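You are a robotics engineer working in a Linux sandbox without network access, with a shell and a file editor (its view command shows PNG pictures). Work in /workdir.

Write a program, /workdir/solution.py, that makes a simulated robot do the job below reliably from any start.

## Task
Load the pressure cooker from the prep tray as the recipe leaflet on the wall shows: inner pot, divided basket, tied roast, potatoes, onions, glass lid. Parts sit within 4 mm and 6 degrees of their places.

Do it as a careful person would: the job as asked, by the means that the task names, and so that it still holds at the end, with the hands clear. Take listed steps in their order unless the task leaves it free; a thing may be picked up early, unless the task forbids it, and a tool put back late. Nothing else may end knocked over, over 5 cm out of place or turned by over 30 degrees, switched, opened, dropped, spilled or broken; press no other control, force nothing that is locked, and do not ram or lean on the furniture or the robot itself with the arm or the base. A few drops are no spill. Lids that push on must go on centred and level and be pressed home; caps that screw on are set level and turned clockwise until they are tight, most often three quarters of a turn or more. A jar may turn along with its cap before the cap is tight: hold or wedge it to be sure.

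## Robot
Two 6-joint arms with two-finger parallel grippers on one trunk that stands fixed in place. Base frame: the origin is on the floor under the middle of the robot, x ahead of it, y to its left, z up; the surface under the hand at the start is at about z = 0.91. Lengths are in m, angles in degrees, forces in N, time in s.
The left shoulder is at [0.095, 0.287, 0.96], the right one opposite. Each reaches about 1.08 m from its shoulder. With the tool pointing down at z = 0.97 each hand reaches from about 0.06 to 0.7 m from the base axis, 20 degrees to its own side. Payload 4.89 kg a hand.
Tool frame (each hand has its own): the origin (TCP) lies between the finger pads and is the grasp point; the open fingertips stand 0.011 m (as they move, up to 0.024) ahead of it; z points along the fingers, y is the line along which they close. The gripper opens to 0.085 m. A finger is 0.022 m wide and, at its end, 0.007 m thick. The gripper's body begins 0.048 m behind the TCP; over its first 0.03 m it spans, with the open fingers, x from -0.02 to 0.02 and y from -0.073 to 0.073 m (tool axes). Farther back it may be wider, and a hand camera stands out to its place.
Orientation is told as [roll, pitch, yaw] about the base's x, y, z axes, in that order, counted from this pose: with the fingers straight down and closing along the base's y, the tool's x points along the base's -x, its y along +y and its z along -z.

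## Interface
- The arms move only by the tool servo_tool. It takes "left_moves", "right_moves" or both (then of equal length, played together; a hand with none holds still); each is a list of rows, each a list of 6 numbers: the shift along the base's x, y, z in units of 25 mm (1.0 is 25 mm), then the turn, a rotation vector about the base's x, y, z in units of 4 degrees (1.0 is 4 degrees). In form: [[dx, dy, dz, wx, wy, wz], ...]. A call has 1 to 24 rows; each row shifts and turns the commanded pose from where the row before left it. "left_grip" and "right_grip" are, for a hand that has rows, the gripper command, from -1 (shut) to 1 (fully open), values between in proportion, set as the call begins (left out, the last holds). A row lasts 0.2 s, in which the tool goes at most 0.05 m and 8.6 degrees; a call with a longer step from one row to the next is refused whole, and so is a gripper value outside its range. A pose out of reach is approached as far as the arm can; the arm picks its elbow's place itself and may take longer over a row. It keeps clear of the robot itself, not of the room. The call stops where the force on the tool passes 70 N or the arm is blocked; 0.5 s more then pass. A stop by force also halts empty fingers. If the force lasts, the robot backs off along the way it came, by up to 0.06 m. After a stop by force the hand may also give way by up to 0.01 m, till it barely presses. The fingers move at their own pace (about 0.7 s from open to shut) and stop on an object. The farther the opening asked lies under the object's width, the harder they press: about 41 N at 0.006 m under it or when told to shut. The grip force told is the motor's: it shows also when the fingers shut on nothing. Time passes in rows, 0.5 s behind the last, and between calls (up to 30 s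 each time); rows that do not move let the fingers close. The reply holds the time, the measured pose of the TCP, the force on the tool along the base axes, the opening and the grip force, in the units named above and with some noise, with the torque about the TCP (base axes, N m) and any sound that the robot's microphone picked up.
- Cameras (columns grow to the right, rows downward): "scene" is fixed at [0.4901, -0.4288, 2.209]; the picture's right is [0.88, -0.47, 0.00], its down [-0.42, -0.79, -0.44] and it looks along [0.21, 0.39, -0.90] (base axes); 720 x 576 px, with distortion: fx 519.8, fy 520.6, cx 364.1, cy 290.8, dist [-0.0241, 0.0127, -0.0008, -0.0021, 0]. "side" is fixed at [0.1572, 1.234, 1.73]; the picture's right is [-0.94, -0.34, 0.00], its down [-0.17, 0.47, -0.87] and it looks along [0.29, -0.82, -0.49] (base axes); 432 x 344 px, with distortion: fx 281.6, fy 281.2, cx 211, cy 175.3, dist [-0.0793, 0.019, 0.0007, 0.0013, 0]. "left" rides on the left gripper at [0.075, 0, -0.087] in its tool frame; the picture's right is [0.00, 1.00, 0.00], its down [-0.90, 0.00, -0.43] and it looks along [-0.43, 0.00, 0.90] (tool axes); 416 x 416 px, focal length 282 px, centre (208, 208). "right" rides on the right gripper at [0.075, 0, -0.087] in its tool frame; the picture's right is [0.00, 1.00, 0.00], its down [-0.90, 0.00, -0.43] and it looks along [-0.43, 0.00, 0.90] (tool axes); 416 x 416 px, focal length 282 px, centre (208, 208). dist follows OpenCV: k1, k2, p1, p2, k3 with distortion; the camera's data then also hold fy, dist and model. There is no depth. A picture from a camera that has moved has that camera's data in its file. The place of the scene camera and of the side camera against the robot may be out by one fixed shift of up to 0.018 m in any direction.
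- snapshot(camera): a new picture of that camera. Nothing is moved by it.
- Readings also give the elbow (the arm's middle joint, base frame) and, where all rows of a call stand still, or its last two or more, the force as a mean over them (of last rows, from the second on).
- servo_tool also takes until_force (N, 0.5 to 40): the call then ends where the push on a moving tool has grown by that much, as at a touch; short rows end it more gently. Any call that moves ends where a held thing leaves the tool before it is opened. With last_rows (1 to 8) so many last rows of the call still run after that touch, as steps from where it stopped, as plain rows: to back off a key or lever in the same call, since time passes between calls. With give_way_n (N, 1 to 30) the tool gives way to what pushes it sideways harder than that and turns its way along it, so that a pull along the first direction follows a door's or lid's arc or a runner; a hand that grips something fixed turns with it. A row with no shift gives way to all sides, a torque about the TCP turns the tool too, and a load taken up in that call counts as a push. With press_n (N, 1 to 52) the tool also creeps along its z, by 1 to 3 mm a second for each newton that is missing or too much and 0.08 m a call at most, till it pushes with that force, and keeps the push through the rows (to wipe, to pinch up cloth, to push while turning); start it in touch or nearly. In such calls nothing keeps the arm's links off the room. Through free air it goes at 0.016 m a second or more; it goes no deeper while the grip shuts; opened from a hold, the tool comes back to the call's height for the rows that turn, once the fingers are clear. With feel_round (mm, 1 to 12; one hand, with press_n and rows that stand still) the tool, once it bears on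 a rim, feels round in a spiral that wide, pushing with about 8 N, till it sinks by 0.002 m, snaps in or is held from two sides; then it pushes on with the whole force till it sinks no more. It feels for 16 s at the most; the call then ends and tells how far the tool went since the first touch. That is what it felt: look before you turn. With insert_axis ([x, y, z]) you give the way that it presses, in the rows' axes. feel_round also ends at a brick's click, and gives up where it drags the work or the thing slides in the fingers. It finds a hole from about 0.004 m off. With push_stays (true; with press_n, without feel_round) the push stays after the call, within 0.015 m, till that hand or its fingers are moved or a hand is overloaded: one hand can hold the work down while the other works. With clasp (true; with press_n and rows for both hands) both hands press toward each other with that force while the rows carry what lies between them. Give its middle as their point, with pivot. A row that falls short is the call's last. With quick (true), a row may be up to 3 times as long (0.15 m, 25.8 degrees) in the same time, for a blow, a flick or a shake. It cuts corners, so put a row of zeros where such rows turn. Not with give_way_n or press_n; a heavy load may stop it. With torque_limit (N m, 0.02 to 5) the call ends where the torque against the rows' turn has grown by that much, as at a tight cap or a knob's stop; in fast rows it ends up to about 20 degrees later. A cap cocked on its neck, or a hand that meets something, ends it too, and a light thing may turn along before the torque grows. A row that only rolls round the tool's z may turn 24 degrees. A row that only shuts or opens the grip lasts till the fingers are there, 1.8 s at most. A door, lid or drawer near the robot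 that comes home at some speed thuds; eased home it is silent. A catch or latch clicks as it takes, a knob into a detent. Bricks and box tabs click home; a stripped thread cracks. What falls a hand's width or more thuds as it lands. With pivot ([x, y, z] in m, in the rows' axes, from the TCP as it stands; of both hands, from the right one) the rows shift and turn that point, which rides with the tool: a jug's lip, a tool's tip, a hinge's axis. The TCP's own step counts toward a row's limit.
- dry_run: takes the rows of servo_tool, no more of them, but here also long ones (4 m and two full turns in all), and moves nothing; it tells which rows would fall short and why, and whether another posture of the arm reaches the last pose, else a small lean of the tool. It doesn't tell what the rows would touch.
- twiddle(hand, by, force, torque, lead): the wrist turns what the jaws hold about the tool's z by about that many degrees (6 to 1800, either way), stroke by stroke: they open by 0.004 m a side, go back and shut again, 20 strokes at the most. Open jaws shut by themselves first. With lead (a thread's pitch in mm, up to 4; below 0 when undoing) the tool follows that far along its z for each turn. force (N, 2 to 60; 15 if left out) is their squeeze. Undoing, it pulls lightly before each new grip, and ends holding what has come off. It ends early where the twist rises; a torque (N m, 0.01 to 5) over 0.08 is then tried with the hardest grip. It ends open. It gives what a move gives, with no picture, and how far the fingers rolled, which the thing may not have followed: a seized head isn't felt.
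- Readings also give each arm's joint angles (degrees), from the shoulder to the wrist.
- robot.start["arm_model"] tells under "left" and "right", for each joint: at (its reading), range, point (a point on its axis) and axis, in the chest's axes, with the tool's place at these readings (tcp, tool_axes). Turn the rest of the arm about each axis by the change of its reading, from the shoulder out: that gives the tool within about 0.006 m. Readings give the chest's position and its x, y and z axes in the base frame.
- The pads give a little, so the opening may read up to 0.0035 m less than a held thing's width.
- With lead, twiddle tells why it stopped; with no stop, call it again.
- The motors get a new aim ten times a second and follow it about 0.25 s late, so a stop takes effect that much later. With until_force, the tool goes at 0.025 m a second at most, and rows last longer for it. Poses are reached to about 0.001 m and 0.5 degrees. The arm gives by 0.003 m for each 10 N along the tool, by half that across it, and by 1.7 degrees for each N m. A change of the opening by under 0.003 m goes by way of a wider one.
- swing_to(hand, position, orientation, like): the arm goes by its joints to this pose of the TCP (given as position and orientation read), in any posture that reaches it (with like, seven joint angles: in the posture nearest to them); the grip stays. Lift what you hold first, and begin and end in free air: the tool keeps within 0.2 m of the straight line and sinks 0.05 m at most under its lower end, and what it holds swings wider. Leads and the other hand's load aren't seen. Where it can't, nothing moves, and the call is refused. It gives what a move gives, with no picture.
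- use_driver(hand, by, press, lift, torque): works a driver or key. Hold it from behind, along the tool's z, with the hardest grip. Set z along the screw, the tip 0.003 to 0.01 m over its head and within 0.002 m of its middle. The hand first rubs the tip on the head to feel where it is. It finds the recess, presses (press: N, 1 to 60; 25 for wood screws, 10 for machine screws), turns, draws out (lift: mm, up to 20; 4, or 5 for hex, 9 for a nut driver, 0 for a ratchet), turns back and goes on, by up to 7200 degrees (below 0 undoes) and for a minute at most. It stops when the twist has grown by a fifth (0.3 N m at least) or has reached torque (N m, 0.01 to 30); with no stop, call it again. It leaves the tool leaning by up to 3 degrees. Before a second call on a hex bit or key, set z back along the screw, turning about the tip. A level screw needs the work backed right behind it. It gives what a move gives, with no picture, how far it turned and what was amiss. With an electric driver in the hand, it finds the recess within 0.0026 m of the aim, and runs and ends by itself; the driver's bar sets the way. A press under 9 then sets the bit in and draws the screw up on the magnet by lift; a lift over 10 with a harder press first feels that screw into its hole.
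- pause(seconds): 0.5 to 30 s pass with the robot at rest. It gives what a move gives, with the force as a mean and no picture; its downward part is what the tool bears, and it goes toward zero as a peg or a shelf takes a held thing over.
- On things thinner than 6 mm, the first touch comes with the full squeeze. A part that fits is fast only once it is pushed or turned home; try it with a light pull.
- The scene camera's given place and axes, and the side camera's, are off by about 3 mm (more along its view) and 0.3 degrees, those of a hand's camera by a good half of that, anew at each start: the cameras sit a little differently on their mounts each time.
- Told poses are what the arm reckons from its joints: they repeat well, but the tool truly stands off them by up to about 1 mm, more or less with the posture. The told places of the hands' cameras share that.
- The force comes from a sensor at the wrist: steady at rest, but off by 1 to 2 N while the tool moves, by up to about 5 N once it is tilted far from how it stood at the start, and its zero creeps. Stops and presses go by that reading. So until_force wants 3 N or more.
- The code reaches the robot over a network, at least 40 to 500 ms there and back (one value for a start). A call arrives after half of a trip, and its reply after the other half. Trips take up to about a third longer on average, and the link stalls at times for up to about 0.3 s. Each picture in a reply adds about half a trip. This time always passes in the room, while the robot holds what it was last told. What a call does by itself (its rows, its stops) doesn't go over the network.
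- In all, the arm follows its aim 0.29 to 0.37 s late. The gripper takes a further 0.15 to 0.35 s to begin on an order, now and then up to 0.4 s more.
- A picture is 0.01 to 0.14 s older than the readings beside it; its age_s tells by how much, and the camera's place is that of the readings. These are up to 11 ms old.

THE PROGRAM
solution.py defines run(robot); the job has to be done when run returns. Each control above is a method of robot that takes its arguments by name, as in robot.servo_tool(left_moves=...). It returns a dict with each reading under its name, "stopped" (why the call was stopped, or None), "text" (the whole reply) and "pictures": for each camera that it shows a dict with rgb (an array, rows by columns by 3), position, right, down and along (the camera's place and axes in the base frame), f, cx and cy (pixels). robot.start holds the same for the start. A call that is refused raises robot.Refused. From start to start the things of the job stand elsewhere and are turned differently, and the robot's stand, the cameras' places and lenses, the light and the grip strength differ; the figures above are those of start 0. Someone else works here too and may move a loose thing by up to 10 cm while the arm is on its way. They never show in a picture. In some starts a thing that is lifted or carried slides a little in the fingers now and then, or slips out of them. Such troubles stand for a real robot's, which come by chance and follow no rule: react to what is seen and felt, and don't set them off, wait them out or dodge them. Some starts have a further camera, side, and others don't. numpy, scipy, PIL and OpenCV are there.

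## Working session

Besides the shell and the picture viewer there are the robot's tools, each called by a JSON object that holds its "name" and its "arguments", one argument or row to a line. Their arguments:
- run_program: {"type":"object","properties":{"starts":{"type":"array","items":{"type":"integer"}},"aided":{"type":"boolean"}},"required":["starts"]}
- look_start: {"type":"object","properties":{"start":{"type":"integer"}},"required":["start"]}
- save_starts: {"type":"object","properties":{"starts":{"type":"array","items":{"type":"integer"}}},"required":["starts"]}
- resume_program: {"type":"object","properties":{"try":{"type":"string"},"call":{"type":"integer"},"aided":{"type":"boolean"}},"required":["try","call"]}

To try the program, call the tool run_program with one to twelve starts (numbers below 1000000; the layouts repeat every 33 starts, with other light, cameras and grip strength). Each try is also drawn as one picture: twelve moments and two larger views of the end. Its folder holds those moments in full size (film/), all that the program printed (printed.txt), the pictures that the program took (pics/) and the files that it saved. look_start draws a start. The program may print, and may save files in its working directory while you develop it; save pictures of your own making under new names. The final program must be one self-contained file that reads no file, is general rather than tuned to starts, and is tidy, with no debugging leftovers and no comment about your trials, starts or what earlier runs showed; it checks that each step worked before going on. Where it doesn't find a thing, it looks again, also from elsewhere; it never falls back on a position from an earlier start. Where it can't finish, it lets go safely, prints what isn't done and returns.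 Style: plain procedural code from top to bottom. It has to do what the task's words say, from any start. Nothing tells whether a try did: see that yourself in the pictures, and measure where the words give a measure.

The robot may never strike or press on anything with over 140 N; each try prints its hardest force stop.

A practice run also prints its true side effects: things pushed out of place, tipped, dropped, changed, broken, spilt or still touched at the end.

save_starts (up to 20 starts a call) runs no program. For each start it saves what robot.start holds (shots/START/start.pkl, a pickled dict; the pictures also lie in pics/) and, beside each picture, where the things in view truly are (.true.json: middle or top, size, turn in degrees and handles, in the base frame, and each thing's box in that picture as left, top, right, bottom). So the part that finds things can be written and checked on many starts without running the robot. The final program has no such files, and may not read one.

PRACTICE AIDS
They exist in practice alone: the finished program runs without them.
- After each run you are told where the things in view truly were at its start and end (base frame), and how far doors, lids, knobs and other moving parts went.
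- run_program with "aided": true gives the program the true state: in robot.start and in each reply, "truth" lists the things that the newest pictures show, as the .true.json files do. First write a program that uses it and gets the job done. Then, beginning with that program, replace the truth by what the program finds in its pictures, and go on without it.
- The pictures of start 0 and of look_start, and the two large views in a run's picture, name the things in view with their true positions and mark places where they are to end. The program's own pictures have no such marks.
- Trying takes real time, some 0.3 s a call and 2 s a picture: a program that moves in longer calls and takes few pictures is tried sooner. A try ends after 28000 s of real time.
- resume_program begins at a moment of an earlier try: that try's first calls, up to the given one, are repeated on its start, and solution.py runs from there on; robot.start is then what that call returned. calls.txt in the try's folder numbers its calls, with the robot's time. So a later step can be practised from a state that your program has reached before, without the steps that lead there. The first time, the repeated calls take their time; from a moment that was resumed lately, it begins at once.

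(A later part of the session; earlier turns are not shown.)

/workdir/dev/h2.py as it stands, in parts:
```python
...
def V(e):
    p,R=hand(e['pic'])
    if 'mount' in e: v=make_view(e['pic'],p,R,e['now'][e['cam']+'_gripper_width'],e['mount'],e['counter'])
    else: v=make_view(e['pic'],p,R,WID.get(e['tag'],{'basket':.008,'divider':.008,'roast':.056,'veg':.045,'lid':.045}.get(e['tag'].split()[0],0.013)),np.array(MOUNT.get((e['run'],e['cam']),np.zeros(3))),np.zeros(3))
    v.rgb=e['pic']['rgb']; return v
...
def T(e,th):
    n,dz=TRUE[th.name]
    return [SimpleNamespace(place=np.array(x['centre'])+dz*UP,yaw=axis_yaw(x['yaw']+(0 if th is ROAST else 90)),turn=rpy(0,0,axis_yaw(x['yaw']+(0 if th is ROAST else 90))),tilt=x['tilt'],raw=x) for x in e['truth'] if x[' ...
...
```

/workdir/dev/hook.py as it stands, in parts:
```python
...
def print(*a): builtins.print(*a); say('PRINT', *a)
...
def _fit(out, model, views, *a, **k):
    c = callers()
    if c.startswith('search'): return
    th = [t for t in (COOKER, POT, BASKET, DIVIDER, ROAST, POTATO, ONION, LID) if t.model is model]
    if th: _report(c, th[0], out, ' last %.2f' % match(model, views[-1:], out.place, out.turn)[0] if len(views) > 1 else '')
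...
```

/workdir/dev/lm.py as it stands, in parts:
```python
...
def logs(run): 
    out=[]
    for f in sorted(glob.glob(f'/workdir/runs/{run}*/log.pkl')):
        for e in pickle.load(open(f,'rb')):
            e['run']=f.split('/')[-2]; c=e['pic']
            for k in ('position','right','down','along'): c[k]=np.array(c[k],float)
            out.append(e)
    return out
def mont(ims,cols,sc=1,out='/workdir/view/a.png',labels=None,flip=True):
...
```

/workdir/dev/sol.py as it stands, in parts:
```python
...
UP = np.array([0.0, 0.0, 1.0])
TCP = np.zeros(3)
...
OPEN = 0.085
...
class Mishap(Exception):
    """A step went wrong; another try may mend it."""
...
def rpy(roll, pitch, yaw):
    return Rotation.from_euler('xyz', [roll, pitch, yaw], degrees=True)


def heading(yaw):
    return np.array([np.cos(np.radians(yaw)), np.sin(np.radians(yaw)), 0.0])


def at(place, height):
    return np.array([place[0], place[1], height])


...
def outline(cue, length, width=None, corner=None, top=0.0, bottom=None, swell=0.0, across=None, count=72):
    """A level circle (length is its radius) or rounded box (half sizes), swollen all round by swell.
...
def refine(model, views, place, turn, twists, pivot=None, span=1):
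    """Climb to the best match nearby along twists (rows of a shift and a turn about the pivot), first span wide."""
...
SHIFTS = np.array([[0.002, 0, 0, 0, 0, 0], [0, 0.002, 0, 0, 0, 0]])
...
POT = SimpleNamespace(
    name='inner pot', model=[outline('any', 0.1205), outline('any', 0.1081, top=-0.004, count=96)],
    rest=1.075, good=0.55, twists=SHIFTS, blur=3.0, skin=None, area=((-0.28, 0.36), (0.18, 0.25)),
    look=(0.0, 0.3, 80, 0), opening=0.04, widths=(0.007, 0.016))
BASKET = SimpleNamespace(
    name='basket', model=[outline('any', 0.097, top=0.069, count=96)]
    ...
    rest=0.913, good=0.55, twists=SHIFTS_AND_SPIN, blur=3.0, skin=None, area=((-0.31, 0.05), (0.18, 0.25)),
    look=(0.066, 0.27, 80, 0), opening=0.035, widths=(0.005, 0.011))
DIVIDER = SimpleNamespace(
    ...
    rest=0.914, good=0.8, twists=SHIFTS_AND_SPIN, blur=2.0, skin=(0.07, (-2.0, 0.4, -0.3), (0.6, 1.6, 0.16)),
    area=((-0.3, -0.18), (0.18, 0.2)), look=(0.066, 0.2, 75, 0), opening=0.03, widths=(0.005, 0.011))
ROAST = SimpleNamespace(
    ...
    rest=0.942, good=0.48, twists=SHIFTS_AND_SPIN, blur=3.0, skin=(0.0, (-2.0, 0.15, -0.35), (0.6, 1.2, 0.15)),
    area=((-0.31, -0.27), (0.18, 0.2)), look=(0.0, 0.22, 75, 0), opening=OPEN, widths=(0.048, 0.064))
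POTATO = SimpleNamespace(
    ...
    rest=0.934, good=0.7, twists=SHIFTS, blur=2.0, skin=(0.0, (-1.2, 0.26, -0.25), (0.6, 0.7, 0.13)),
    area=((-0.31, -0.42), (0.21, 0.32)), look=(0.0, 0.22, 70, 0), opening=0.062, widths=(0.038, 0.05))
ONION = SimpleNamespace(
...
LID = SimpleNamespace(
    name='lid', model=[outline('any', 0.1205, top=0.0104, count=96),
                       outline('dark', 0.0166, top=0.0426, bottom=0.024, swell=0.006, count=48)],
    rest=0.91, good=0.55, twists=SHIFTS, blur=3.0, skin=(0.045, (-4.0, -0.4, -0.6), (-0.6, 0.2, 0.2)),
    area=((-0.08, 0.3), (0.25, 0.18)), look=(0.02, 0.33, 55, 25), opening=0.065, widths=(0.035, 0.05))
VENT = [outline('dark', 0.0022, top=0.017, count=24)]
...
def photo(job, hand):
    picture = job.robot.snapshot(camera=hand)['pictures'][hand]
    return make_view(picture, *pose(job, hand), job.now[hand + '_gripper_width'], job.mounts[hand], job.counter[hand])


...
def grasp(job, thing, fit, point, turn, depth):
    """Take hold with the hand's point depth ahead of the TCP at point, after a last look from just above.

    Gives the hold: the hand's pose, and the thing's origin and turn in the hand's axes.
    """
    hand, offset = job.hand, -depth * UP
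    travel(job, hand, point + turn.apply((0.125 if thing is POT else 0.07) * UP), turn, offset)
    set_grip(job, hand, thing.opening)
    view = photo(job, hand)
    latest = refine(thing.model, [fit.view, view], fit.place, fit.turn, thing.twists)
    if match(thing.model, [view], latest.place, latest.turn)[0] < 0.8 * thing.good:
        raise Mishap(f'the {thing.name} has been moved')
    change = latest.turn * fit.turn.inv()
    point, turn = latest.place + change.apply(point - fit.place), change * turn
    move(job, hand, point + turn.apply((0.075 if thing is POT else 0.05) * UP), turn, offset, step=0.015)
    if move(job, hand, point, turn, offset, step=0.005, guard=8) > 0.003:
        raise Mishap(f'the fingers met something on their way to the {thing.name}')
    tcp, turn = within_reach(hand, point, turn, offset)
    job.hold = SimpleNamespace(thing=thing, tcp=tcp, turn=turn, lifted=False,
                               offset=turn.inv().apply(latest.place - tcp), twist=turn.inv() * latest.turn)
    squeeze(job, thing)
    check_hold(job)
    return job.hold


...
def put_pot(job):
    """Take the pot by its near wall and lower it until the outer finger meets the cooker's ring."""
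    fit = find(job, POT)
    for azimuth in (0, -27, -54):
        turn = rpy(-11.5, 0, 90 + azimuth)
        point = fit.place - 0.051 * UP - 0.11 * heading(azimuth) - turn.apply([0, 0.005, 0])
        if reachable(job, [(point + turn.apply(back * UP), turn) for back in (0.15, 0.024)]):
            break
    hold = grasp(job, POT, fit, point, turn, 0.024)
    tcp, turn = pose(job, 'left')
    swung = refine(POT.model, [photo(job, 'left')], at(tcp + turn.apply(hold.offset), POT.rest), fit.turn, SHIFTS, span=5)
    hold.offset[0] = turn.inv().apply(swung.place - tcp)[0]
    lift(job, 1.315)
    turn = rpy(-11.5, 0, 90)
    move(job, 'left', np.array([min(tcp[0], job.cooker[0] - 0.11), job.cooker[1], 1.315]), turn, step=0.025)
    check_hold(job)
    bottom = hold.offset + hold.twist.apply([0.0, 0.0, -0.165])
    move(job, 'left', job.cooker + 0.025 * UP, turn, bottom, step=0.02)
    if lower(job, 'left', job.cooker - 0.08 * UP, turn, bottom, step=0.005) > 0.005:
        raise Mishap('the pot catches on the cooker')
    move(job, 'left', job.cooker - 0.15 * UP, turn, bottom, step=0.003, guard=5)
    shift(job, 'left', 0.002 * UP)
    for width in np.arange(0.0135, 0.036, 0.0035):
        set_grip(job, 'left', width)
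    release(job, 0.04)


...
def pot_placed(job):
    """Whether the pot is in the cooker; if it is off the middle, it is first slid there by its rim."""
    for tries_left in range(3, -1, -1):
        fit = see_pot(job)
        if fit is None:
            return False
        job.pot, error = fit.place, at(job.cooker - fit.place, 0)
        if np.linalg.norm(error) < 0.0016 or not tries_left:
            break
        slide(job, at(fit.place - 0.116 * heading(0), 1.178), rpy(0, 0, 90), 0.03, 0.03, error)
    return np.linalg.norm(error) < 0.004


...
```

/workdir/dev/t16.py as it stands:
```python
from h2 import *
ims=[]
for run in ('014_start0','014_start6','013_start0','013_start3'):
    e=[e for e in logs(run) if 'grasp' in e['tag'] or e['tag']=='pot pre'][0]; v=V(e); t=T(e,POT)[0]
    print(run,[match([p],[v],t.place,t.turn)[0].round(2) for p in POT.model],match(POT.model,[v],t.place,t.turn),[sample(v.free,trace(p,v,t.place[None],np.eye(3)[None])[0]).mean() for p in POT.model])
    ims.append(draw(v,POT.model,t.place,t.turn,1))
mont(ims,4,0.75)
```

{"name": "run_program", "arguments": {
  "starts": [0,3,6,21],
  "aided": true
}}

```text
start 0: the program ran to its end; ended at 355 s after 134 calls; force stops 0; side effects: none; picture: runs/015_start0/film.png
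truly, at the start (base frame, m): inner pot middle [0.426, 0.654, 0.992], turned -82.0 degrees; roasting basket middle [0.394, 0.347, 0.979], turned 97.0 degrees; basket divider middle [0.404, 0.161, 0.955], turned -90.0 degrees; basket divider middle [0.404, 0.116, 0.955], turned -90.0 degrees; tied roast middle [0.403, 0.043, 0.942], turned 2.0 degrees; red potato middle [0.358, -0.041, 0.935], turned -90.0 degrees; white onion middle [0.448, -0.042, 0.936], turned -90.0 degrees; red potato middle [0.358, -0.109, 0.935], turned -40.0 degrees; white onion middle [0.434, -0.257, 0.932], turned -104.0 degrees; glass lid middle [0.704, 0.606, 0.935], turned -90.0 degrees; minus key middle [0.56, 0.359, 1.068], slid to -0.0 (shut 0.0, open 0.002); plus key middle [0.557, 0.272, 1.068], slid to -0.0 (shut 0.0, open 0.002); rice key middle [0.56, 0.351, 1.022], slid to -0.0 (shut 0.0, open 0.002); meat key middle [0.558, 0.316, 1.022], slid to -0.0 (shut 0.0, open 0.002); steam key middle [0.557, 0.28, 1.022], slid to -0.0 (shut 0.0, open 0.002); sear key middle [0.56, 0.351, 0.993], slid to -0.0 (shut 0.0, open 0.002)
truly, at the end (base frame, m): inner pot middle [0.71, 0.309, 1.078], turned -81.0 degrees; roasting basket middle [0.394, 0.347, 0.979], turned 97.0 degrees; basket divider middle [0.404, 0.161, 0.955], turned -90.0 degrees; basket divider middle [0.404, 0.116, 0.955], turned -90.0 degrees; tied roast middle [0.403, 0.043, 0.942], turned 2.0 degrees; red potato middle [0.358, -0.041, 0.935], turned -90.0 degrees; white onion middle [0.448, -0.042, 0.936], turned -90.0 degrees; red potato middle [0.358, -0.109, 0.935], turned -40.0 degrees; white onion middle [0.434, -0.257, 0.932], turned -104.0 degrees; glass lid middle [0.704, 0.606, 0.935], turned -90.0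 degrees; minus key middle [0.559, 0.36, 1.068], slid to -0.0 (shut 0.0, open 0.002); rice key middle [0.559, 0.352, 1.022], slid to -0.0 (shut 0.0, open 0.002); plus key middle [0.556, 0.272, 1.068], slid to -0.0 (shut 0.0, open 0.002); meat key middle [0.558, 0.316, 1.022], slid to -0.0 (shut 0.0, open 0.002); sear key middle [0.559, 0.352, 0.993], slid to -0.0 (shut 0.0, open 0.002); steam key middle [0.556, 0.28, 1.022], slid to -0.0 (shut 0.0, open 0.002)
truly, parts that move: minus key slides from 0 (shut) to 2 (open) mm: -0 at the start, -0 to -0 on the way, -0 at the end; plus key slides from 0 (shut) to 2 (open) mm: -0 at the start, -0 to -0 on the way, -0 at the end; rice key slides from 0 (shut) to 2 (open) mm: -0 at the start, -0 to -0 on the way, -0 at the end; meat key slides from 0 (shut) to 2 (open) mm: -0 at the start, -0 to -0 on the way, -0 at the end; steam key slides from 0 (shut) to 2 (open) mm: -0 at the start, -0 to -0 on the way, -0 at the end; sear key slides from 0 (shut) to 2 (open) mm: -0 at the start, -0 to -0 on the way, -0 at the end; box near outer flap turns from 0 (shut) to 150 (open) degrees: 6.4 at the start, 6.4 to 6.4 on the way, 6.4 at the end; box front inner flap turns from 0 (shut) to 150 (open) degrees: -0 at the start, -0 to -0 on the way, -0 at the end
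inner pot: the inner pot has been moved
inner pot: the inner pot has been moved
inner pot: not seen in its place
Stopping: no inner pot is to be seen
Not done: inner pot, basket, left divider, right divider, roast, first potato, second potato, first onion, second onion, lid

start 3: the program ran to its end; ended at 289 s after 116 calls; force stops 0; side effects: none; picture: runs/015_start3/film.png
truly, at the start (base frame, m): inner pot middle [0.48, 0.415, 0.992], turned -82.0 degrees; roasting basket middle [0.418, 0.085, 0.979], turned 24.0 degrees; basket divider middle [0.45, -0.063, 0.955], turned -90.0 degrees; basket divider middle [0.45, -0.108, 0.955], turned -90.0 degrees; tied roast middle [0.45, -0.181, 0.942], turned 2.0 degrees; red potato middle [0.405, -0.266, 0.935], turned -90.0 degrees; white onion middle [0.495, -0.265, 0.936], turned -90.0 degrees; red potato middle [0.524, -0.476, 0.931], turned -32.0 degrees; white onion middle [0.496, -0.333, 0.936], turned -20.0 degrees; glass lid middle [0.754, 0.356, 0.935], turned -90.0 degrees; minus key middle [0.61, 0.109, 1.068], slid to -0.0 (shut 0.0, open 0.002); plus key middle [0.607, 0.022, 1.068], slid to -0.0 (shut 0.0, open 0.002); rice key middle [0.61, 0.101, 1.022], slid to -0.0 (shut 0.0, open 0.002); meat key middle [0.608, 0.066, 1.022], slid to -0.0 (shut 0.0, open 0.002); steam key middle [0.607, 0.03, 1.022], slid to -0.0 (shut 0.0, open 0.002); sear key middle [0.61, 0.101, 0.993], slid to -0.0 (shut 0.0, open 0.002)
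truly, at the end (base frame, m): inner pot middle [0.76, 0.06, 1.078], turned -81.0 degrees; roasting basket middle [0.418, 0.085, 0.979], turned 24.0 degrees; basket divider middle [0.45, -0.063, 0.955], turned -90.0 degrees; basket divider middle [0.45, -0.108, 0.955], turned -90.0 degrees; tied roast middle [0.45, -0.181, 0.942], turned 2.0 degrees; red potato middle [0.405, -0.266, 0.935], turned -90.0 degrees; white onion middle [0.495, -0.265, 0.936], turned -90.0 degrees; red potato middle [0.524, -0.476, 0.931], turned -32.0 degrees; white onion middle [0.496, -0.333, 0.936], turned -20.0 degrees; glass lid middle [0.754, 0.356, 0.935], turned -90.0 degrees; box front inner flap middle [0.788, 0.688, 1.255], turned to -0.0 degrees (shut 0.0, open 150.0); box near outer flap middle [0.84, 0.555, 1.27], turned to 6.4 degrees (shut 0.0, open 150.0)
truly, parts that move: minus key slides from 0 (shut) to 2 (open) mm: -0 at the start, -0 to -0 on the way, -0 at the end; plus key slides from 0 (shut) to 2 (open) mm: -0 at the start, -0 to -0 on the way, -0 at the end; rice key slides from 0 (shut) to 2 (open) mm: -0 at the start, -0 to -0 on the way, -0 at the end; meat key slides from 0 (shut) to 2 (open) mm: -0 at the start, -0 to -0 on the way, -0 at the end; steam key slides from 0 (shut) to 2 (open) mm: -0 at the start, -0 to -0 on the way, -0 at the end; sear key slides from 0 (shut) to 2 (open) mm: -0 at the start, -0 to -0 on the way, -0 at the end; box front inner flap turns from 0 (shut) to 150 (open) degrees: -0 at the start, -0 to -0 on the way, -0 at the end; box near outer flap turns from 0 (shut) to 150 (open) degrees: 6.4 at the start, 6.4 to 6.4 on the way, 6.4 at the end
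inner pot: not seen in its place
Stopping: no inner pot is to be seen
Not done: inner pot, basket, left divider, right divider, roast, first potato, second potato, first onion, second onion, lid

start 6: the program ran to its end; ended at 270 s after 115 calls; force stops 0; side effects: none; picture: runs/015_start6/film.png
truly, at the start (base frame, m): inner pot middle [0.589, 0.668, 0.992], turned -88.0 degrees; roasting basket middle [0.554, 0.394, 0.977], turned -5.0 degrees; basket divider middle [0.556, 0.144, 0.955], turned -91.0 degrees; basket divider middle [0.555, 0.099, 0.955], turned -91.0 degrees; tied roast middle [0.554, 0.026, 0.942], turned 1.0 degrees; red potato middle [0.508, -0.057, 0.935], turned -91.0 degrees; white onion middle [0.598, -0.058, 0.936], turned -91.0 degrees; red potato middle [0.601, -0.276, 0.931], turned -3.0 degrees; white onion middle [0.598, -0.126, 0.936], turned -21.0 degrees; glass lid middle [0.854, 0.606, 0.935], turned -90.0 degrees; minus key middle [0.71, 0.359, 1.068], slid to -0.0 (shut 0.0, open 0.002); plus key middle [0.707, 0.272, 1.068], slid to -0.0 (shut 0.0, open 0.002); meat key middle [0.708, 0.316, 1.022], slid to -0.0 (shut 0.0, open 0.002); rice key middle [0.71, 0.351, 1.022], slid to -0.0 (shut 0.0, open 0.002); steam key middle [0.707, 0.28, 1.022], slid to -0.0 (shut 0.0, open 0.002); slow key middle [0.708, 0.316, 0.993], slid to -0.0 (shut 0.0, open 0.002)
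truly, at the end (base frame, m): inner pot middle [0.86, 0.31, 1.078], turned -81.0 degrees; roasting basket middle [0.554, 0.394, 0.977], turned -5.0 degrees; basket divider middle [0.556, 0.144, 0.955], turned -91.0 degrees; basket divider middle [0.555, 0.099, 0.955], turned -91.0 degrees; tied roast middle [0.554, 0.026, 0.942], turned 1.0 degrees; red potato middle [0.508, -0.057, 0.935], turned -91.0 degrees; white onion middle [0.598, -0.058, 0.936], turned -91.0 degrees; red potato middle [0.601, -0.276, 0.931], turned -3.0 degrees; white onion middle [0.598, -0.126, 0.936], turned -21.0 degrees; glass lid middle [0.854, 0.606, 0.935], turned -90.0 degrees; minus key middle [0.709, 0.359, 1.068], slid to -0.0 (shut 0.0, open 0.002)
truly, parts that move: minus key slides from 0 (shut) to 2 (open) mm: -0 at the start, -0 to -0 on the way, -0 at the end; plus key slides from 0 (shut) to 2 (open) mm: -0 at the start, -0 to -0 on the way, -0 at the end; meat key slides from 0 (shut) to 2 (open) mm: -0 at the start, -0 to -0 on the way, -0 at the end; rice key slides from 0 (shut) to 2 (open) mm: -0 at the start, -0 to -0 on the way, -0 at the end; steam key slides from 0 (shut) to 2 (open) mm: -0 at the start, -0 to -0 on the way, -0 at the end; slow key slides from 0 (shut) to 2 (open) mm: -0 at the start, -0 to -0 on the way, -0 at the end; pot sensor slides from 0 (shut) to 4 (open) mm: -0 at the start, -0 to 4 on the way, 4 at the end; box near outer flap turns from 0 (shut) to 150 (open) degrees: 6.4 at the start, 6.4 to 6.4 on the way, 6.4 at the end
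inner pot: not seen in its place
Stopping: no inner pot is to be seen
Not done: inner pot, basket, left divider, right divider, roast, first potato, second potato, first onion, second onion, lid

start 21: the program ran to its end; ended at 286 s after 116 calls; force stops 0; side effects: none; picture: runs/015_start21/film.png
truly, at the start (base frame, m): inner pot middle [0.53, 0.465, 0.992], turned -82.0 degrees; roasting basket middle [0.482, 0.218, 0.977], turned -91.0 degrees; basket divider middle [0.515, -0.045, 0.955], turned -90.0 degrees; basket divider middle [0.515, -0.09, 0.955], turned -90.0 degrees; tied roast middle [0.515, -0.163, 0.942], turned 2.0 degrees; red potato middle [0.47, -0.247, 0.935], turned -90.0 degrees; white onion middle [0.56, -0.247, 0.936], turned -90.0 degrees; red potato middle [0.469, -0.426, 0.931], turned -68.0 degrees; white onion middle [0.56, -0.315, 0.936], turned -20.0 degrees; glass lid middle [0.804, 0.406, 0.935], turned -90.0 degrees; minus key middle [0.66, 0.159, 1.068], slid to -0.0 (shut 0.0, open 0.002); plus key middle [0.657, 0.072, 1.068], slid to -0.0 (shut 0.0, open 0.002); prep tray middle [0.515, -0.075, 0.921], turned -90.0 degrees; meat key middle [0.658, 0.116, 1.022], slid to -0.0 (shut 0.0, open 0.002); rice key middle [0.66, 0.151, 1.022], slid to -0.0 (shut 0.0, open 0.002); steam key middle [0.657, 0.08, 1.022], slid to -0.0 (shut 0.0, open 0.002)
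truly, at the end (base frame, m): inner pot middle [0.81, 0.109, 1.078], turned -81.0 degrees; roasting basket middle [0.482, 0.218, 0.977], turned -91.0 degrees; basket divider middle [0.515, -0.045, 0.955], turned -90.0 degrees; basket divider middle [0.515, -0.09, 0.955], turned -90.0 degrees; tied roast middle [0.515, -0.163, 0.942], turned 2.0 degrees; red potato middle [0.47, -0.247, 0.935], turned -90.0 degrees; white onion middle [0.56, -0.247, 0.936], turned -90.0 degrees; red potato middle [0.469, -0.426, 0.931], turned -68.0 degrees; white onion middle [0.56, -0.315, 0.936], turned -20.0 degrees; glass lid middle [0.804, 0.406, 0.935], turned -90.0 degrees
truly, parts that move: minus key slides from 0 (shut) to 2 (open) mm: -0 at the start, -0 to -0 on the way, -0 at the end; plus key slides from 0 (shut) to 2 (open) mm: -0 at the start, -0 to -0 on the way, -0 at the end; meat key slides from 0 (shut) to 2 (open) mm: -0 at the start, -0 to -0 on the way, -0 at the end; rice key slides from 0 (shut) to 2 (open) mm: -0 at the start, -0 to -0 on the way, -0 at the end; steam key slides from 0 (shut) to 2 (open) mm: -0 at the start, -0 to -0 on the way, -0 at the end; slow key slides from 0 (shut) to 2 (open) mm: -0 at the start, -0 to -0 on the way, -0 at the end; box front inner flap turns from 0 (shut) to 150 (open) degrees: -0 at the start, -0 to -0 on the way, -0 at the end; box near outer flap turns from 0 (shut) to 150 (open) degrees: 6.4 at the start, 6.4 to 6.4 on the way, 6.4 at the end
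inner pot: not seen in its place
Stopping: no inner pot is to be seen
Not done: inner pot, basket, left divider, right divider, roast, first potato, second potato, first onion, second onion, lid
```

```bash
cd /workdir; for s in 0 3; do echo == $s; grep -v survey runs/015_start$s/notes.txt | cut -c1-170 | head -36; done
```

```text
== 0
#13 STEP find the cooker t37
   #15 close left cooker score 1.24 err [-0.7,-2.1,0.0] TRUE [0.0,0.0,1031.0] y-92 t0
#15 STEP inner pot t52
   #17 close left inner pot score 1.06 err [-1.3,-2.3,-0.0] TRUE [-289.0,344.0,992.0] y-82 t0
   #22 grasp<put_pot inner pot score 0.88 last 0.41 err [-1.7,-2.3,-0.0] TRUE [-289.0,344.0,992.0] y-82 t0
PRINT inner pot: the inner pot has been moved
   #22 release release<let_go t68 p[-425.4,341.8,1170.8] o[-11.5, 0.0, 90.1] F[0.6, 0.4, 0.3] w0.0403 g0 
   #27 close left inner pot score 1.05 err [-1.4,-2.2,-0.0] TRUE [-289.0,344.0,992.0] y-82 t0
   #32 grasp<put_pot inner pot score 0.89 last 0.43 err [-1.6,-2.1,-0.0] TRUE [-289.0,344.0,992.0] y-82 t0
PRINT inner pot: the inner pot has been moved
   #32 release release<let_go t91 p[-425.1,341.8,1170.7] o[-11.4, 0.0, 90.3] F[0.8, 0.1, -0.5] w0.0399 g0 
   #37 close left inner pot score 1.05 err [-1.1,-2.2,-0.0] TRUE [-289.0,344.0,992.0] y-82 t0
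   #42 grasp<put_pot inner pot score 0.90 last 0.53 err [-0.4,-1.8,-0.0] TRUE [-289.0,344.0,992.0] y-82 t0
   #45 shut t124 p[-398.9,342.2,1047.6] o[-10.9, -0.1, 89.9] F[2.0, -0.4, -0.3] w0.0105 g38 
   #46 put_pot inner pot score 0.15 err [-2.6,0.4,-1.0] TRUE [-290.0,346.0,993.0] y-81 t0
   #53 touch move<put_pot t154 p[-110.6,-6.3,1177.5] o[-11.8, 0.2, 90.2] F[1.9, -0.2, -6.3] w0.0105 g38 
   #61 release release<put_pot t170 p[-110.2,-6.8,1180.0] o[-11.3, -0.3, 89.9] F[1.3, 0.2, -0.3] w0.0347 g0 
   #67 see_pot<pot_placed inner pot score 1.14 err [-1.4,-1.5,-0.0] TRUE [-2.0,-2.0,1078.0] y-81 t0
   #74 release release<slide<pot_placed t200 p[-117.3,-1.9,1179.9] o[0.2, 0.2, 89.7] F[9.6, -2.7, -4.9] w0.0136 g41 
   #80 see_pot<pot_placed inner pot score 1.12 err [-1.1,-1.7,-0.0] TRUE [-5.0,-1.0,1078.0] y-81 t0
   #87 release release<slide<pot_placed t231 p[-117.5,-2.9,1180.0] o[0.4, -0.1, 90.0] F[13.9, -3.1, -8.3] w0.0136 g40 
   #93 see_pot<pot_placed inner pot score 1.12 err [-1.3,-1.5,-0.0] TRUE [-5.0,-1.0,1078.0] y-81 t0
   #100 release release<slide<pot_placed t263 p[-117.5,-2.1,1179.3] o[0.5, 0.3, 89.9] F[11.3, -1.9, -6.2] w0.0136 g41 
   #106 see_pot<pot_placed inner pot score 1.10 err [-1.4,-1.9,-0.0] TRUE [-5.0,-1.0,1078.0] y-81 t0
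PRINT inner pot: not seen in its place
   #108 close: no inner pot [0.42, 0.65, 1.08]
PRINT Stopping: no inner pot is to be seen
PRINT Not done: inner pot, basket, left divider, right divider, roast, first potato, second potato, first onion, second onion, lid
== 3
#14 STEP find the cooker t36
   #16 close left cooker score 1.63 err [-0.0,-0.8,0.0] TRUE [0.0,0.0,1031.0] y-92 t0
#16 STEP inner pot t53
   #18 close left inner pot score 1.19 err [-0.5,-1.2,-0.0] TRUE [-285.0,355.0,992.0] y-82 t0
   #23 grasp<put_pot inner pot score 1.00 last 0.47 err [-0.1,-1.3,-0.0] TRUE [-285.0,355.0,992.0] y-82 t0
   #26 shut t76 p[-395.3,352.9,1048.3] o[-10.7, 0.1, 89.9] F[0.4, -2.4, 0.9] w0.0100 g27 
   #27 put_pot inner pot score 0.11 err [4.2,-5.7,-1.0] TRUE [-287.0,356.0,993.0] y-81 t0
   #35 touch move<put_pot t107 p[-108.5,1.1,1174.5] o[-11.6, -0.1, 90.1] F[3.1, -0.9, -5.2] w0.0104 g26 
   #43 release release<put_pot t120 p[-109.1,0.8,1178.6] o[-11.6, 0.0, 90.1] F[1.0, -0.6, 3.4] w0.0348 g0 
   #49 see_pot<pot_placed inner pot score 1.35 err [-0.0,-1.2,-0.0] TRUE [6.0,1.0,1078.0] y-81 t0
   #56 release release<slide<pot_placed t148 p[-116.4,-0.9,1179.3] o[-0.3, 0.1, 90.1] F[3.1, -0.2, -1.4] w0.0136 g28 
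   #62 see_pot<pot_placed inner pot score 1.36 err [0.5,-0.5,-0.0] TRUE [-5.0,0.0,1078.0] y-81 t0
   #69 release release<slide<pot_placed t176 p[-117.0,-0.9,1179.1] o[0.4, -0.4, 90.0] F[8.3, -1.4, -6.1] w0.0140 g29 
   #75 see_pot<pot_placed inner pot score 1.31 err [0.4,-1.2,-0.0] TRUE [-5.0,0.0,1078.0] y-81 t0
   #82 release release<slide<pot_placed t204 p[-117.1,-1.2,1178.9] o[0.4, -0.1, 90.0] F[9.9, -0.1, -6.9] w0.0140 g29 
   #88 see_pot<pot_placed inner pot score 1.35 err [0.3,-1.3,-0.0] TRUE [-5.0,0.0,1078.0] y-81 t0
PRINT inner pot: not seen in its place
   #90 close: no inner pot [0.48, 0.41, 1.08]
PRINT Stopping: no inner pot is to be seen
PRINT Not done: inner pot, basket, left divider, right divider, roast, first potato, second potato, first onion, second onion, lid
```

```bash
cd /workdir; for s in 3 0; do sed -n '/^placed/,$p' runs/013_start$s/notes.txt | head -22 | cut -c1-150; done; cat runs/015_start3/calls.txt | sed -n 49,60p | cut -c1-260; cd dev; sed -i "s/('014_start0','014_start6','013_start0','013_start3')/('015_start0','015_start6','015_start3','015_start21')/" t16.py; python3 t16.py
```

```text
placed pot [  3.  -2. -74.] tilt 0 p [-108.4   -1.3   53.6] w 0.04 0.0 F [0.6, -0.7, 0.0] T 0.08 o [-11.3, 0.2, 89.6] []
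before pot [  3.  -2. -74.] tilt 0 p [-108.4   -1.3   53.6] w 0.04 0.0 F [0.6, -0.7, 0.0] T 0.08 o [-11.3, 0.2, 89.6] []
 grip pot [  1.  -2. -73.] tilt 0 p [-111.1   -1.5   26. ] w 0.0136 28.8 F [1.3, -0.1, 0.5] T -0.15 o [-0.2, 0.4, 90.2] []
 up pot [  1.  -2. -73.] tilt 1 p [-110.7   -1.7   27.9] w 0.0136 29.0 F [1.6, -0.2, -2.8] T 0.03 o [0.1, -0.1, 89.8] []
 moved pot [ -3.   0. -73.] tilt 1 p [-114.8    1.2   28. ] w 0.0136 28.9 F [1.2, -0.8, -2.3] T 0.07 o [-0.1, 0.1, 89.8] []
 down pot [ -3.   0. -73.] tilt 0 p [-115.4    0.5   26.3] w 0.0136 29.1 F [-1.8, -1.0, 1.0] T -0.04 o [0.0, -0.3, 90.0] []
   asked [-3.  2.]
after pot [ -3.   0. -74.] tilt 0 p [-114.9    1.5   26.4] w 0.0304 0.1 F [0.6, -0.1, 0.7] T 0.06 o [0.0, -0.3, 90.0] []
before pot [ -3.   0. -74.] tilt 0 p [-114.9    1.5   26.4] w 0.0304 0.1 F [0.6, -0.1, 0.7] T 0.06 o [0.0, -0.3, 90.0] []
 grip pot [ -5.   0. -74.] tilt 0 p [-116.8    0.6   26.7] w 0.0136 28.2 F [1.4, -0.2, 1.3] T -0.01 o [-0.1, -0.3, 90.0] []
 up pot [ -4.   1. -73.] tilt 0 p [-116.8    0.6   27.5] w 0.0136 28.5 F [2.8, -0.1, -3.3] T -0.09 o [0.0, 0.0, 90.3] []
 moved pot [ -4.   1. -73.] tilt 1 p [-116.7    2.8   27.8] w 0.0136 28.7 F [3.6, -2.5, -3.5] T 0.02 o [-0.2, 0.4, 89.7] []
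 down pot [ -4.   1. -73.] tilt 1 p [-116.7    2.8   27.7] w 0.0136 28.6 F [6.5, -3.3, 1.2] T -0.08 o [-0.2, 0.3, 89.7] []
   asked [-1.  2.]
after pot [ -5.   0. -74.] tilt 0 p [-116.7    2.4   27.5] w 0.0304 0.1 F [-0.1, -0.3, 0.9] T -0.02 o [-0.3, 0.1, 89.6] []
before pot [ -5.   0. -74.] tilt 0 p [-116.7    2.4   27.5] w 0.0304 0.1 F [-0.1, -0.3, 0.9] T -0.02 o [-0.3, 0.1, 89.6] []
 grip pot [ -4.   1. -74.] tilt 0 p [-117.    -1.2   25.4] w 0.0136 28.6 F [6.4, -1.3, 1.3] T -0.14 o [-0.5, 0.1, 89.9] []
 up pot [ -4.   1. -73.] tilt 0 p [-116.8   -0.8   25.6] w 0.0136 28.8 F [5.1, -1.1, -5.5] T -0.24 o [0.0, 0.0, 89.8] []
 moved pot [ -4.   1. -72.] tilt 1 p [-115.    -1.1   28.3] w 0.0136 29.3 F [-0.6, -0.6, -1.7] T 0.07 o [0.6, -0.1, 90.0] []
 down pot [ -2.   2. -73.] tilt 0 p [-114.1   -0.6   25.6] w 0.0136 28.7 F [-1.8, -0.3, 0.2] T -0.12 o [-0.2, -0.2, 90.3] []
   asked [5. 0.]
after pot [ -2.   2. -74.] tilt 0 p [-114.1   -0.7   25.6] w 0.0304 0.1 F [0.2, 0.2, 0.6] T 0.03 o [-0.2, -0.2, 90.3] []
placed pot [  2.  -1. -74.] tilt 0 p [-114.1   -2.2   55.9] w 0.0451 0.0 F [0.6, -0.2, -0.4] T 0.07 o [-11.6, -0.3, 90.2] []
before pot [  2.  -1. -74.] tilt 0 p [-114.1   -2.2   55.9] w 0.0451 0.0 F [0.6, -0.2, -0.4] T 0.07 o [-11.6, -0.3, 90.2] []
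 grip pot [  1.  -1. -74.] tilt 0 p [-111.8   -0.9   25.8] w 0.0136 40.7 F [1.2, -0.1, 0.1] T 0.07 o [-0.2, 0.1, 90.0] []
 up pot [  0.   0. -73.] tilt 0 p [-112.2   -0.6   27.3] w 0.0136 40.7 F [1.2, 0.0, -2.1] T 0.18 o [0.2, 0.1, 89.9] []
 moved pot [ -2.   0. -73.] tilt 0 p [-113.9    0.1   27.3] w 0.0136 41.1 F [1.5, -0.4, -3.2] T 0.06 o [0.0, 0.2, 89.7] []
 down pot [ -2.   0. -74.] tilt 0 p [-114.4    0.2   25.6] w 0.0136 40.9 F [-0.9, -0.6, 1.0] T 0.1 o [-0.4, 0.1, 90.0] []
   asked [-2.  1.]
after pot [ -2.   0. -74.] tilt 0 p [-114.     0.8   25.8] w 0.0304 0.1 F [1.5, -0.7, -0.4] T 0.21 o [0.0, -0.2, 90.5] []
before pot [ -2.   0. -74.] tilt 0 p [-114.     0.8   25.8] w 0.0304 0.1 F [1.5, -0.7, -0.4] T 0.21 o [0.0, -0.2, 90.5] []
 grip pot [ -3.   0. -74.] tilt 0 p [-116.1   -0.1   26.4] w 0.0136 40.8 F [2.0, 0.2, 0.2] T 0.16 o [-0.3, 0.5, 90.0] []
 up pot [ -4.   1. -73.] tilt 1 p [-116.1   -0.3   27.9] w 0.0136 41.1 F [2.4, -0.5, -3.2] T 0.04 o [0.1, 0.1, 89.8] []
 moved pot [ -4.   2. -73.] tilt 0 p [-116.9    1.9   27.2] w 0.0136 41.3 F [7.8, -2.5, -5.5] T -0.08 o [0.0, 0.3, 89.6] []
 down pot [ -4.   2. -74.] tilt 0 p [-117.     1.7   26.6] w 0.0136 40.9 F [7.2, -2.3, -0.2] T 0.03 o [-0.4, -0.1, 89.8] []
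   asked [-2.  2.]
after pot [ -4.   2. -74.] tilt 0 p [-117.     1.7   26.5] w 0.0304 0.0 F [1.1, 0.4, -0.1] T 0.15 o [-0.4, -0.1, 89.8] []
before pot [ -4.   2. -74.] tilt 0 p [-117.     1.7   26.5] w 0.0304 0.0 F [1.1, 0.4, -0.1] T 0.15 o [-0.4, -0.1, 89.8] []
 grip pot [ -4.   2. -74.] tilt 0 p [-117.     1.5   26.1] w 0.0136 40.5 F [5.5, -0.9, 0.6] T 0.17 o [-0.1, 0.1, 89.7] []
 up pot [ -4.   2. -73.] tilt 0 p [-116.8    1.    26.4] w 0.0136 40.9 F [5.9, -1.0, -6.4] T -0.08 o [0.0, 0.1, 89.9] []
 moved pot [ -3.   1. -73.] tilt 1 p [-114.2   -0.7   28.4] w 0.0136 40.2 F [-0.9, 0.1, -1.1] T 0.18 o [0.5, -0.1, 90.3] []
 down pot [ -2.   1. -73.] tilt 0 p [-114.4   -0.8   26.2] w 0.0136 40.3 F [-0.6, 1.2, 1.0] T 0.09 o [-0.4, 0.1, 90.1] []
   asked [ 4. -2.]
after pot [ -2.   1. -74.] tilt 0 p [-114.3   -0.9   26.1] w 0.0304 0.0 F [1.0, -0.6, 0.2] T 0.15 o [-0.4, 0.0, 90.1] []
49 133.0 s snapshot
50 138.1 s servo_tool
51 139.8 s servo_tool
52 142.1 s servo_tool
53 143.8 s servo_tool
54 145.2 s servo_tool
55 147.3 s servo_tool
56 148.5 s servo_tool
57 150.2 s servo_tool
58 152.7 s servo_tool
59 154.0 s servo_tool
60 158.9 s servo_tool
015_start0 [np.float64(0.2), np.float64(0.3)] [0.3] [np.float32(0.43055555), np.float32(0.50683594)]
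015_start6 [np.float64(0.47), np.float64(0.95)] [0.7] [np.float32(0.41666666), np.float32(0.50423175)]
015_start3 [np.float64(0.39), np.float64(0.64)] [0.5] [np.float32(0.4001736), np.float32(0.5079549)]
015_start21 [np.float64(0.42), np.float64(0.62)] [0.5] [np.float32(0.41666666), np.float32(0.5016276)]
```

View /workdir/view/a.png

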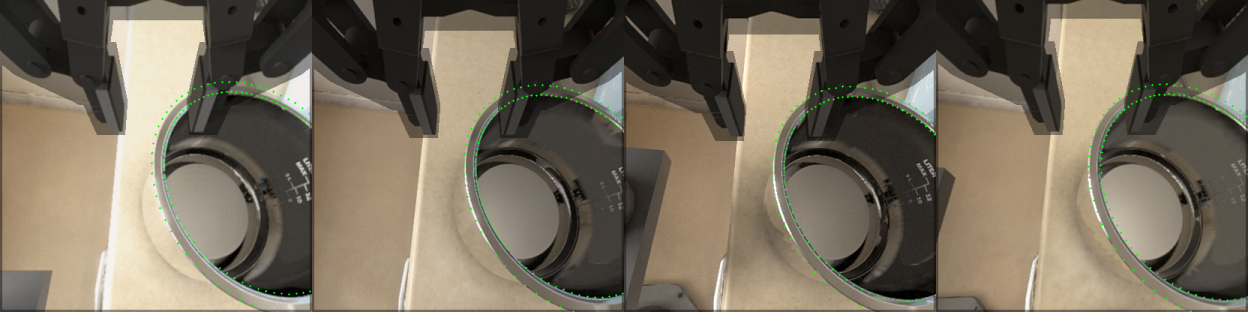

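```bash
cd /workdir/dev; cat > t18.py <<'E'
from h2 import *
E=[e for e in logs('013') if e['tag'] in('pot shut','pot held','pot over')]+[e for e in logs('015') if e['tag'].startswith('photo<put_pot')]
D=[(V(e),T(e,POT)[0],e) for e in E]
S=[d for d in D if d[1].tilt==0 and d[1].place[2]<1.08]
for cue in('any','light','dark'):
    rs=np.arange(0.06,0.105,0.001); out=[]
    for r in rs: out.append(np.mean([refine([outline(cue,r,top=-0.163,count=96)],[v],t.place,t.turn,SHIFTS*0.5).score for v,t,e in S]))
    print(cue,[(int(round(r*1000)),round(float(s),2)) for r,s in zip(rs,out) if s>0.35])
mont([d[0].rgb for d in D if d[2]['run'] in('013_start13','013_start8')],4,0.7)
E
python3 t18.py
```

```text
any [(76, 0.39), (77, 0.43), (78, 0.47), (79, 0.54), (80, 0.58), (81, 0.56), (82, 0.5), (83, 0.43), (84, 0.39), (98, 0.38), (99, 0.47), (100, 0.5), (101, 0.52), (102, 0.48), (103, 0.44), (104, 0.47)]
light [(74, 0.36), (75, 0.38), (76, 0.41), (77, 0.45), (78, 0.49), (79, 0.56), (80, 0.6), (81, 0.58), (82, 0.5), (83, 0.44), (84, 0.39), (85, 0.35), (95, 0.36), (96, 0.39), (97, 0.43), (98, 0.49), (99, 0.53), (100, 0.56), (101, 0.54), (102, 0.5), (103, 0.45), (104, 0.48)]
dark []
```

View /workdir/view/a.png

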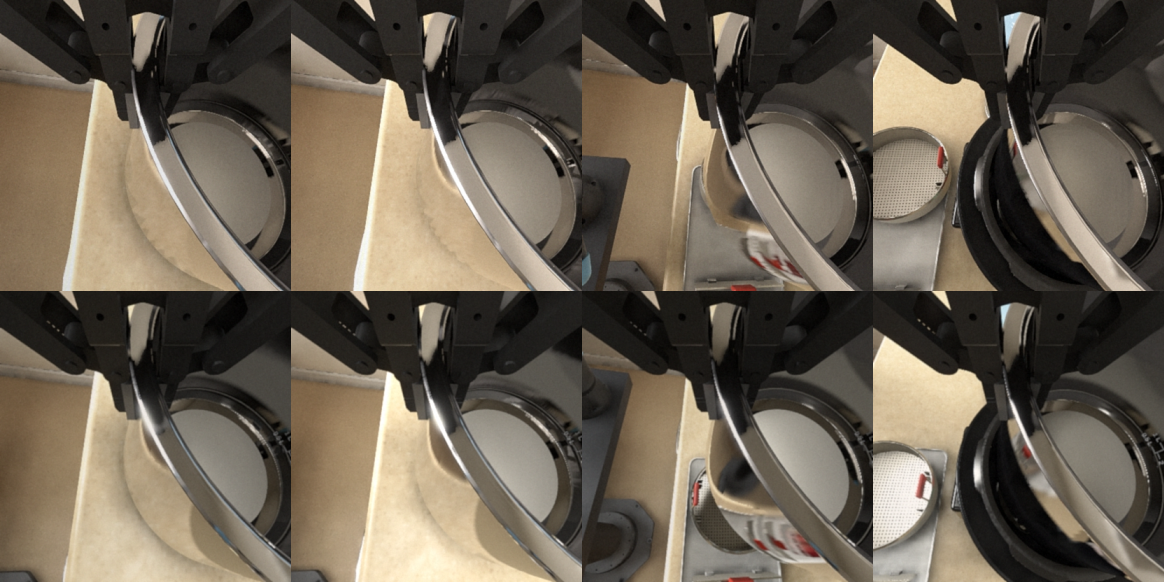

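```bash
cd /workdir/dev; cat > t19.py <<'E'
from h2 import *
E=[e for e in logs('013') if e['tag'] in('pot shut','pot held','pot over')]+[e for e in logs('015') if e['tag'].startswith('photo<put_pot')]
D=[(V(e),T(e,POT)[0],e) for e in E]
S=[d for d in D if d[1].place[2]<1.08]
b80=outline('light',0.080,top=-0.163,count=96); b100=outline('light',0.100,top=-0.163,count=96)
ro=outline('any',0.1205,count=360); ri=outline('any',0.1081,top=-0.004,count=360)
for name,m in (('b80',[b80]),('b80+100',[b80,b100]),('rim',[ro,ri]),('ri',[ri]),('ro',[ro]),('all',[ro,ri,b80,b100])):
  for dof in (1,2):
    out=[]
    for v,t,e in S:
        p0=at(v.tcp+[0.109,0,0],1.075)
        f=refine(m,[v],p0,rpy(0,0,0),SHIFTS[1:] if dof==1 else SHIFTS,span=5); out.append((f.place-t.place)[:2]*1000)
    out=np.array(out); print(name,dof,'x',out[:,0].mean().round(1),out[:,0].std().round(1),'y',out[:,1].mean().round(1),out[:,1].std().round(1),out[:,1])
print('held')
for name,m in (('b80',[b80]),('b80+100',[b80,b100])):
    out=[]
    for v,t,e in D:
        if t.place[2]<1.08: continue
        p0=v.tcp+v.turn.apply(rpy(-11.5,0,90).inv().apply([0.109,0,0.028]))
        f=refine(m,[v],p0,rpy(0,0,0),SHIFTS,span=5); out.append((f.place-t.place)[:2]*1000)
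    out=np.array(out); print(name,out.mean(0),out.std(0),out[:,1])
E
python3 t19.py
```

```text
b80 1 x -0.1 0.5 y 1.0 2.1 [ 4.  -3.   1.   3.8  2.5  1.9 -1.1  0.1 -0.8  1.9]
b80 2 x 3.5 2.0 y 0.8 1.2 [ 1.6  0.3  1.2  1.5  1.8  0.5 -2.5  0.1  2.   1.1]
b80+100 1 x -0.1 0.5 y 2.7 1.9 [ 5.3  2.7  1.2  4.9  3.9  2.6 -0.9  0.3  4.   2.5]
b80+100 2 x 3.8 2.1 y 1.0 1.2 [ 1.6  0.9  1.3  1.7  2.   0.7 -2.   0.3  2.4  1.3]
rim 1 x -0.1 0.5 y -1.6 1.8 [ 1.4 -3.5 -0.9 -0.2 -1.4 -0.9 -4.5 -4.3 -0.7 -0.8]
rim 2 x -0.5 1.0 y -0.6 1.1 [ 1.  -0.3 -0.1  0.8 -2.1 -2.6  0.  -1.6 -0.6 -0.3]
ri 1 x -0.1 0.5 y -1.6 1.9 [ 1.3 -3.5 -0.6  0.3 -1.4 -0.2 -4.6 -4.3 -0.7 -2.3]
ri 2 x -3.5 3.9 y -2.5 2.6 [ 0.6 -2.4 -6.4 -6.5 -0.8  1.5 -3.6 -3.1 -0.6 -4.1]
ro 1 x -0.1 0.5 y 0.4 1.2 [ 2.  -1.4  1.4 -0.3  0.4  1.9 -0.9 -0.2  1.4 -0.8]
ro 2 x 3.1 3.5 y 1.9 3.4 [ 6.8  5.6 -2.8 -1.3  5.7  5.2 -1.2 -1.3  1.4  0.5]
all 1 x -0.1 0.5 y -0.3 1.0 [ 1.4 -1.1 -0.8 -0.2 -1.5 -0.3 -0.8 -0.1  1.5 -0.8]
all 2 x 4.4 3.1 y 1.5 2.0 [ 1.5  3.3  0.7  3.9  4.9  0.9 -1.9 -1.2  1.3  1.4]
held
b80 [6.  2.9] [3.  4.4] [ 2.7  2.9  1.7  1.3 15.  14.9  1.9  1.2  2.5  2.1  1.3  1.2  2.7  2.   1.6 -0.3 -0.1 -2.2]
b80+100 [4.2 1.4] [5.8 1.5] [ 2.8  3.2  2.   1.7 -0.5 -0.9  2.3  1.7  2.8  2.2  1.5  1.4  3.2  2.4  2.2 -0.  -0.  -1.9]
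```

```bash
cd /workdir/dev && python3 - <<'E'
s=open('sol.py').read()
def rep(a,b):
    global s
    assert s.count(a)==1,(a,s.count(a)); s=s.replace(a,b)
rep("(0.125 if thing is POT else 0.07) * UP","thing.hover[0] * UP")
rep("(0.075 if thing is POT else 0.05) * UP","(thing.hover[0] - 0.02) * UP")
rep("[0] < 0.8 * thing.good:\n        raise Mishap(f'the {thing.name} has been moved')","[0] < thing.hover[1]:\n        raise Mishap(f'the {thing.name} is no longer where it was seen')")
rep("look=(0.0, 0.3, 80, 0), opening=0.04, widths=(0.007, 0.016))\n","""look=(0.0, 0.3, 80, 0), hover=(0.11, 0.22), opening=0.04, widths=(0.007, 0.016))
HELD_POT = [outline('any', 0.1205, count=360), outline('any', 0.1081, top=-0.004, count=360),
            outline('light', 0.08, top=-0.163, count=96), outline('light', 0.1, top=-0.163, count=96)]
""")
rep("opening=0.035,","hover=(0.07, 0.44), opening=0.035,")
rep("opening=0.03,","hover=(0.06, 0.64), opening=0.03,")
rep("opening=OPEN,","hover=(0.07, 0.38), opening=OPEN,")
s=s.replace("opening=0.062,","hover=(0.06, 0.5), opening=0.062,")
rep("opening=0.065,","hover=(0.07, 0.44), opening=0.065,")
rep("""    swung = refine(POT.model, [photo(job, 'left')], at(tcp + turn.apply(hold.offset), POT.rest), fit.turn, SHIFTS, span=5)
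""","""    sideways = np.array([np.r_[0.002 * heading(azimuth + 90), TCP]])
    swung = refine(HELD_POT, [photo(job, 'left')], at(tcp + 0.109 * heading(azimuth), POT.rest), fit.turn, sideways, span=5)
""")
rep("0.116 * heading(0)","0.1123 * heading(0)")
open('sol.py','w').write(s)
h=open('hook.py').read()
h=h.replace("if t.model is model]","if t.model is model or t is POT and model is HELD_POT or t is LID and model[0] is LID.model[1]]")
open('hook.py','w').write(h)
E
cat sol.py hook.py > ../solution.py
```

```text
(no output)
```

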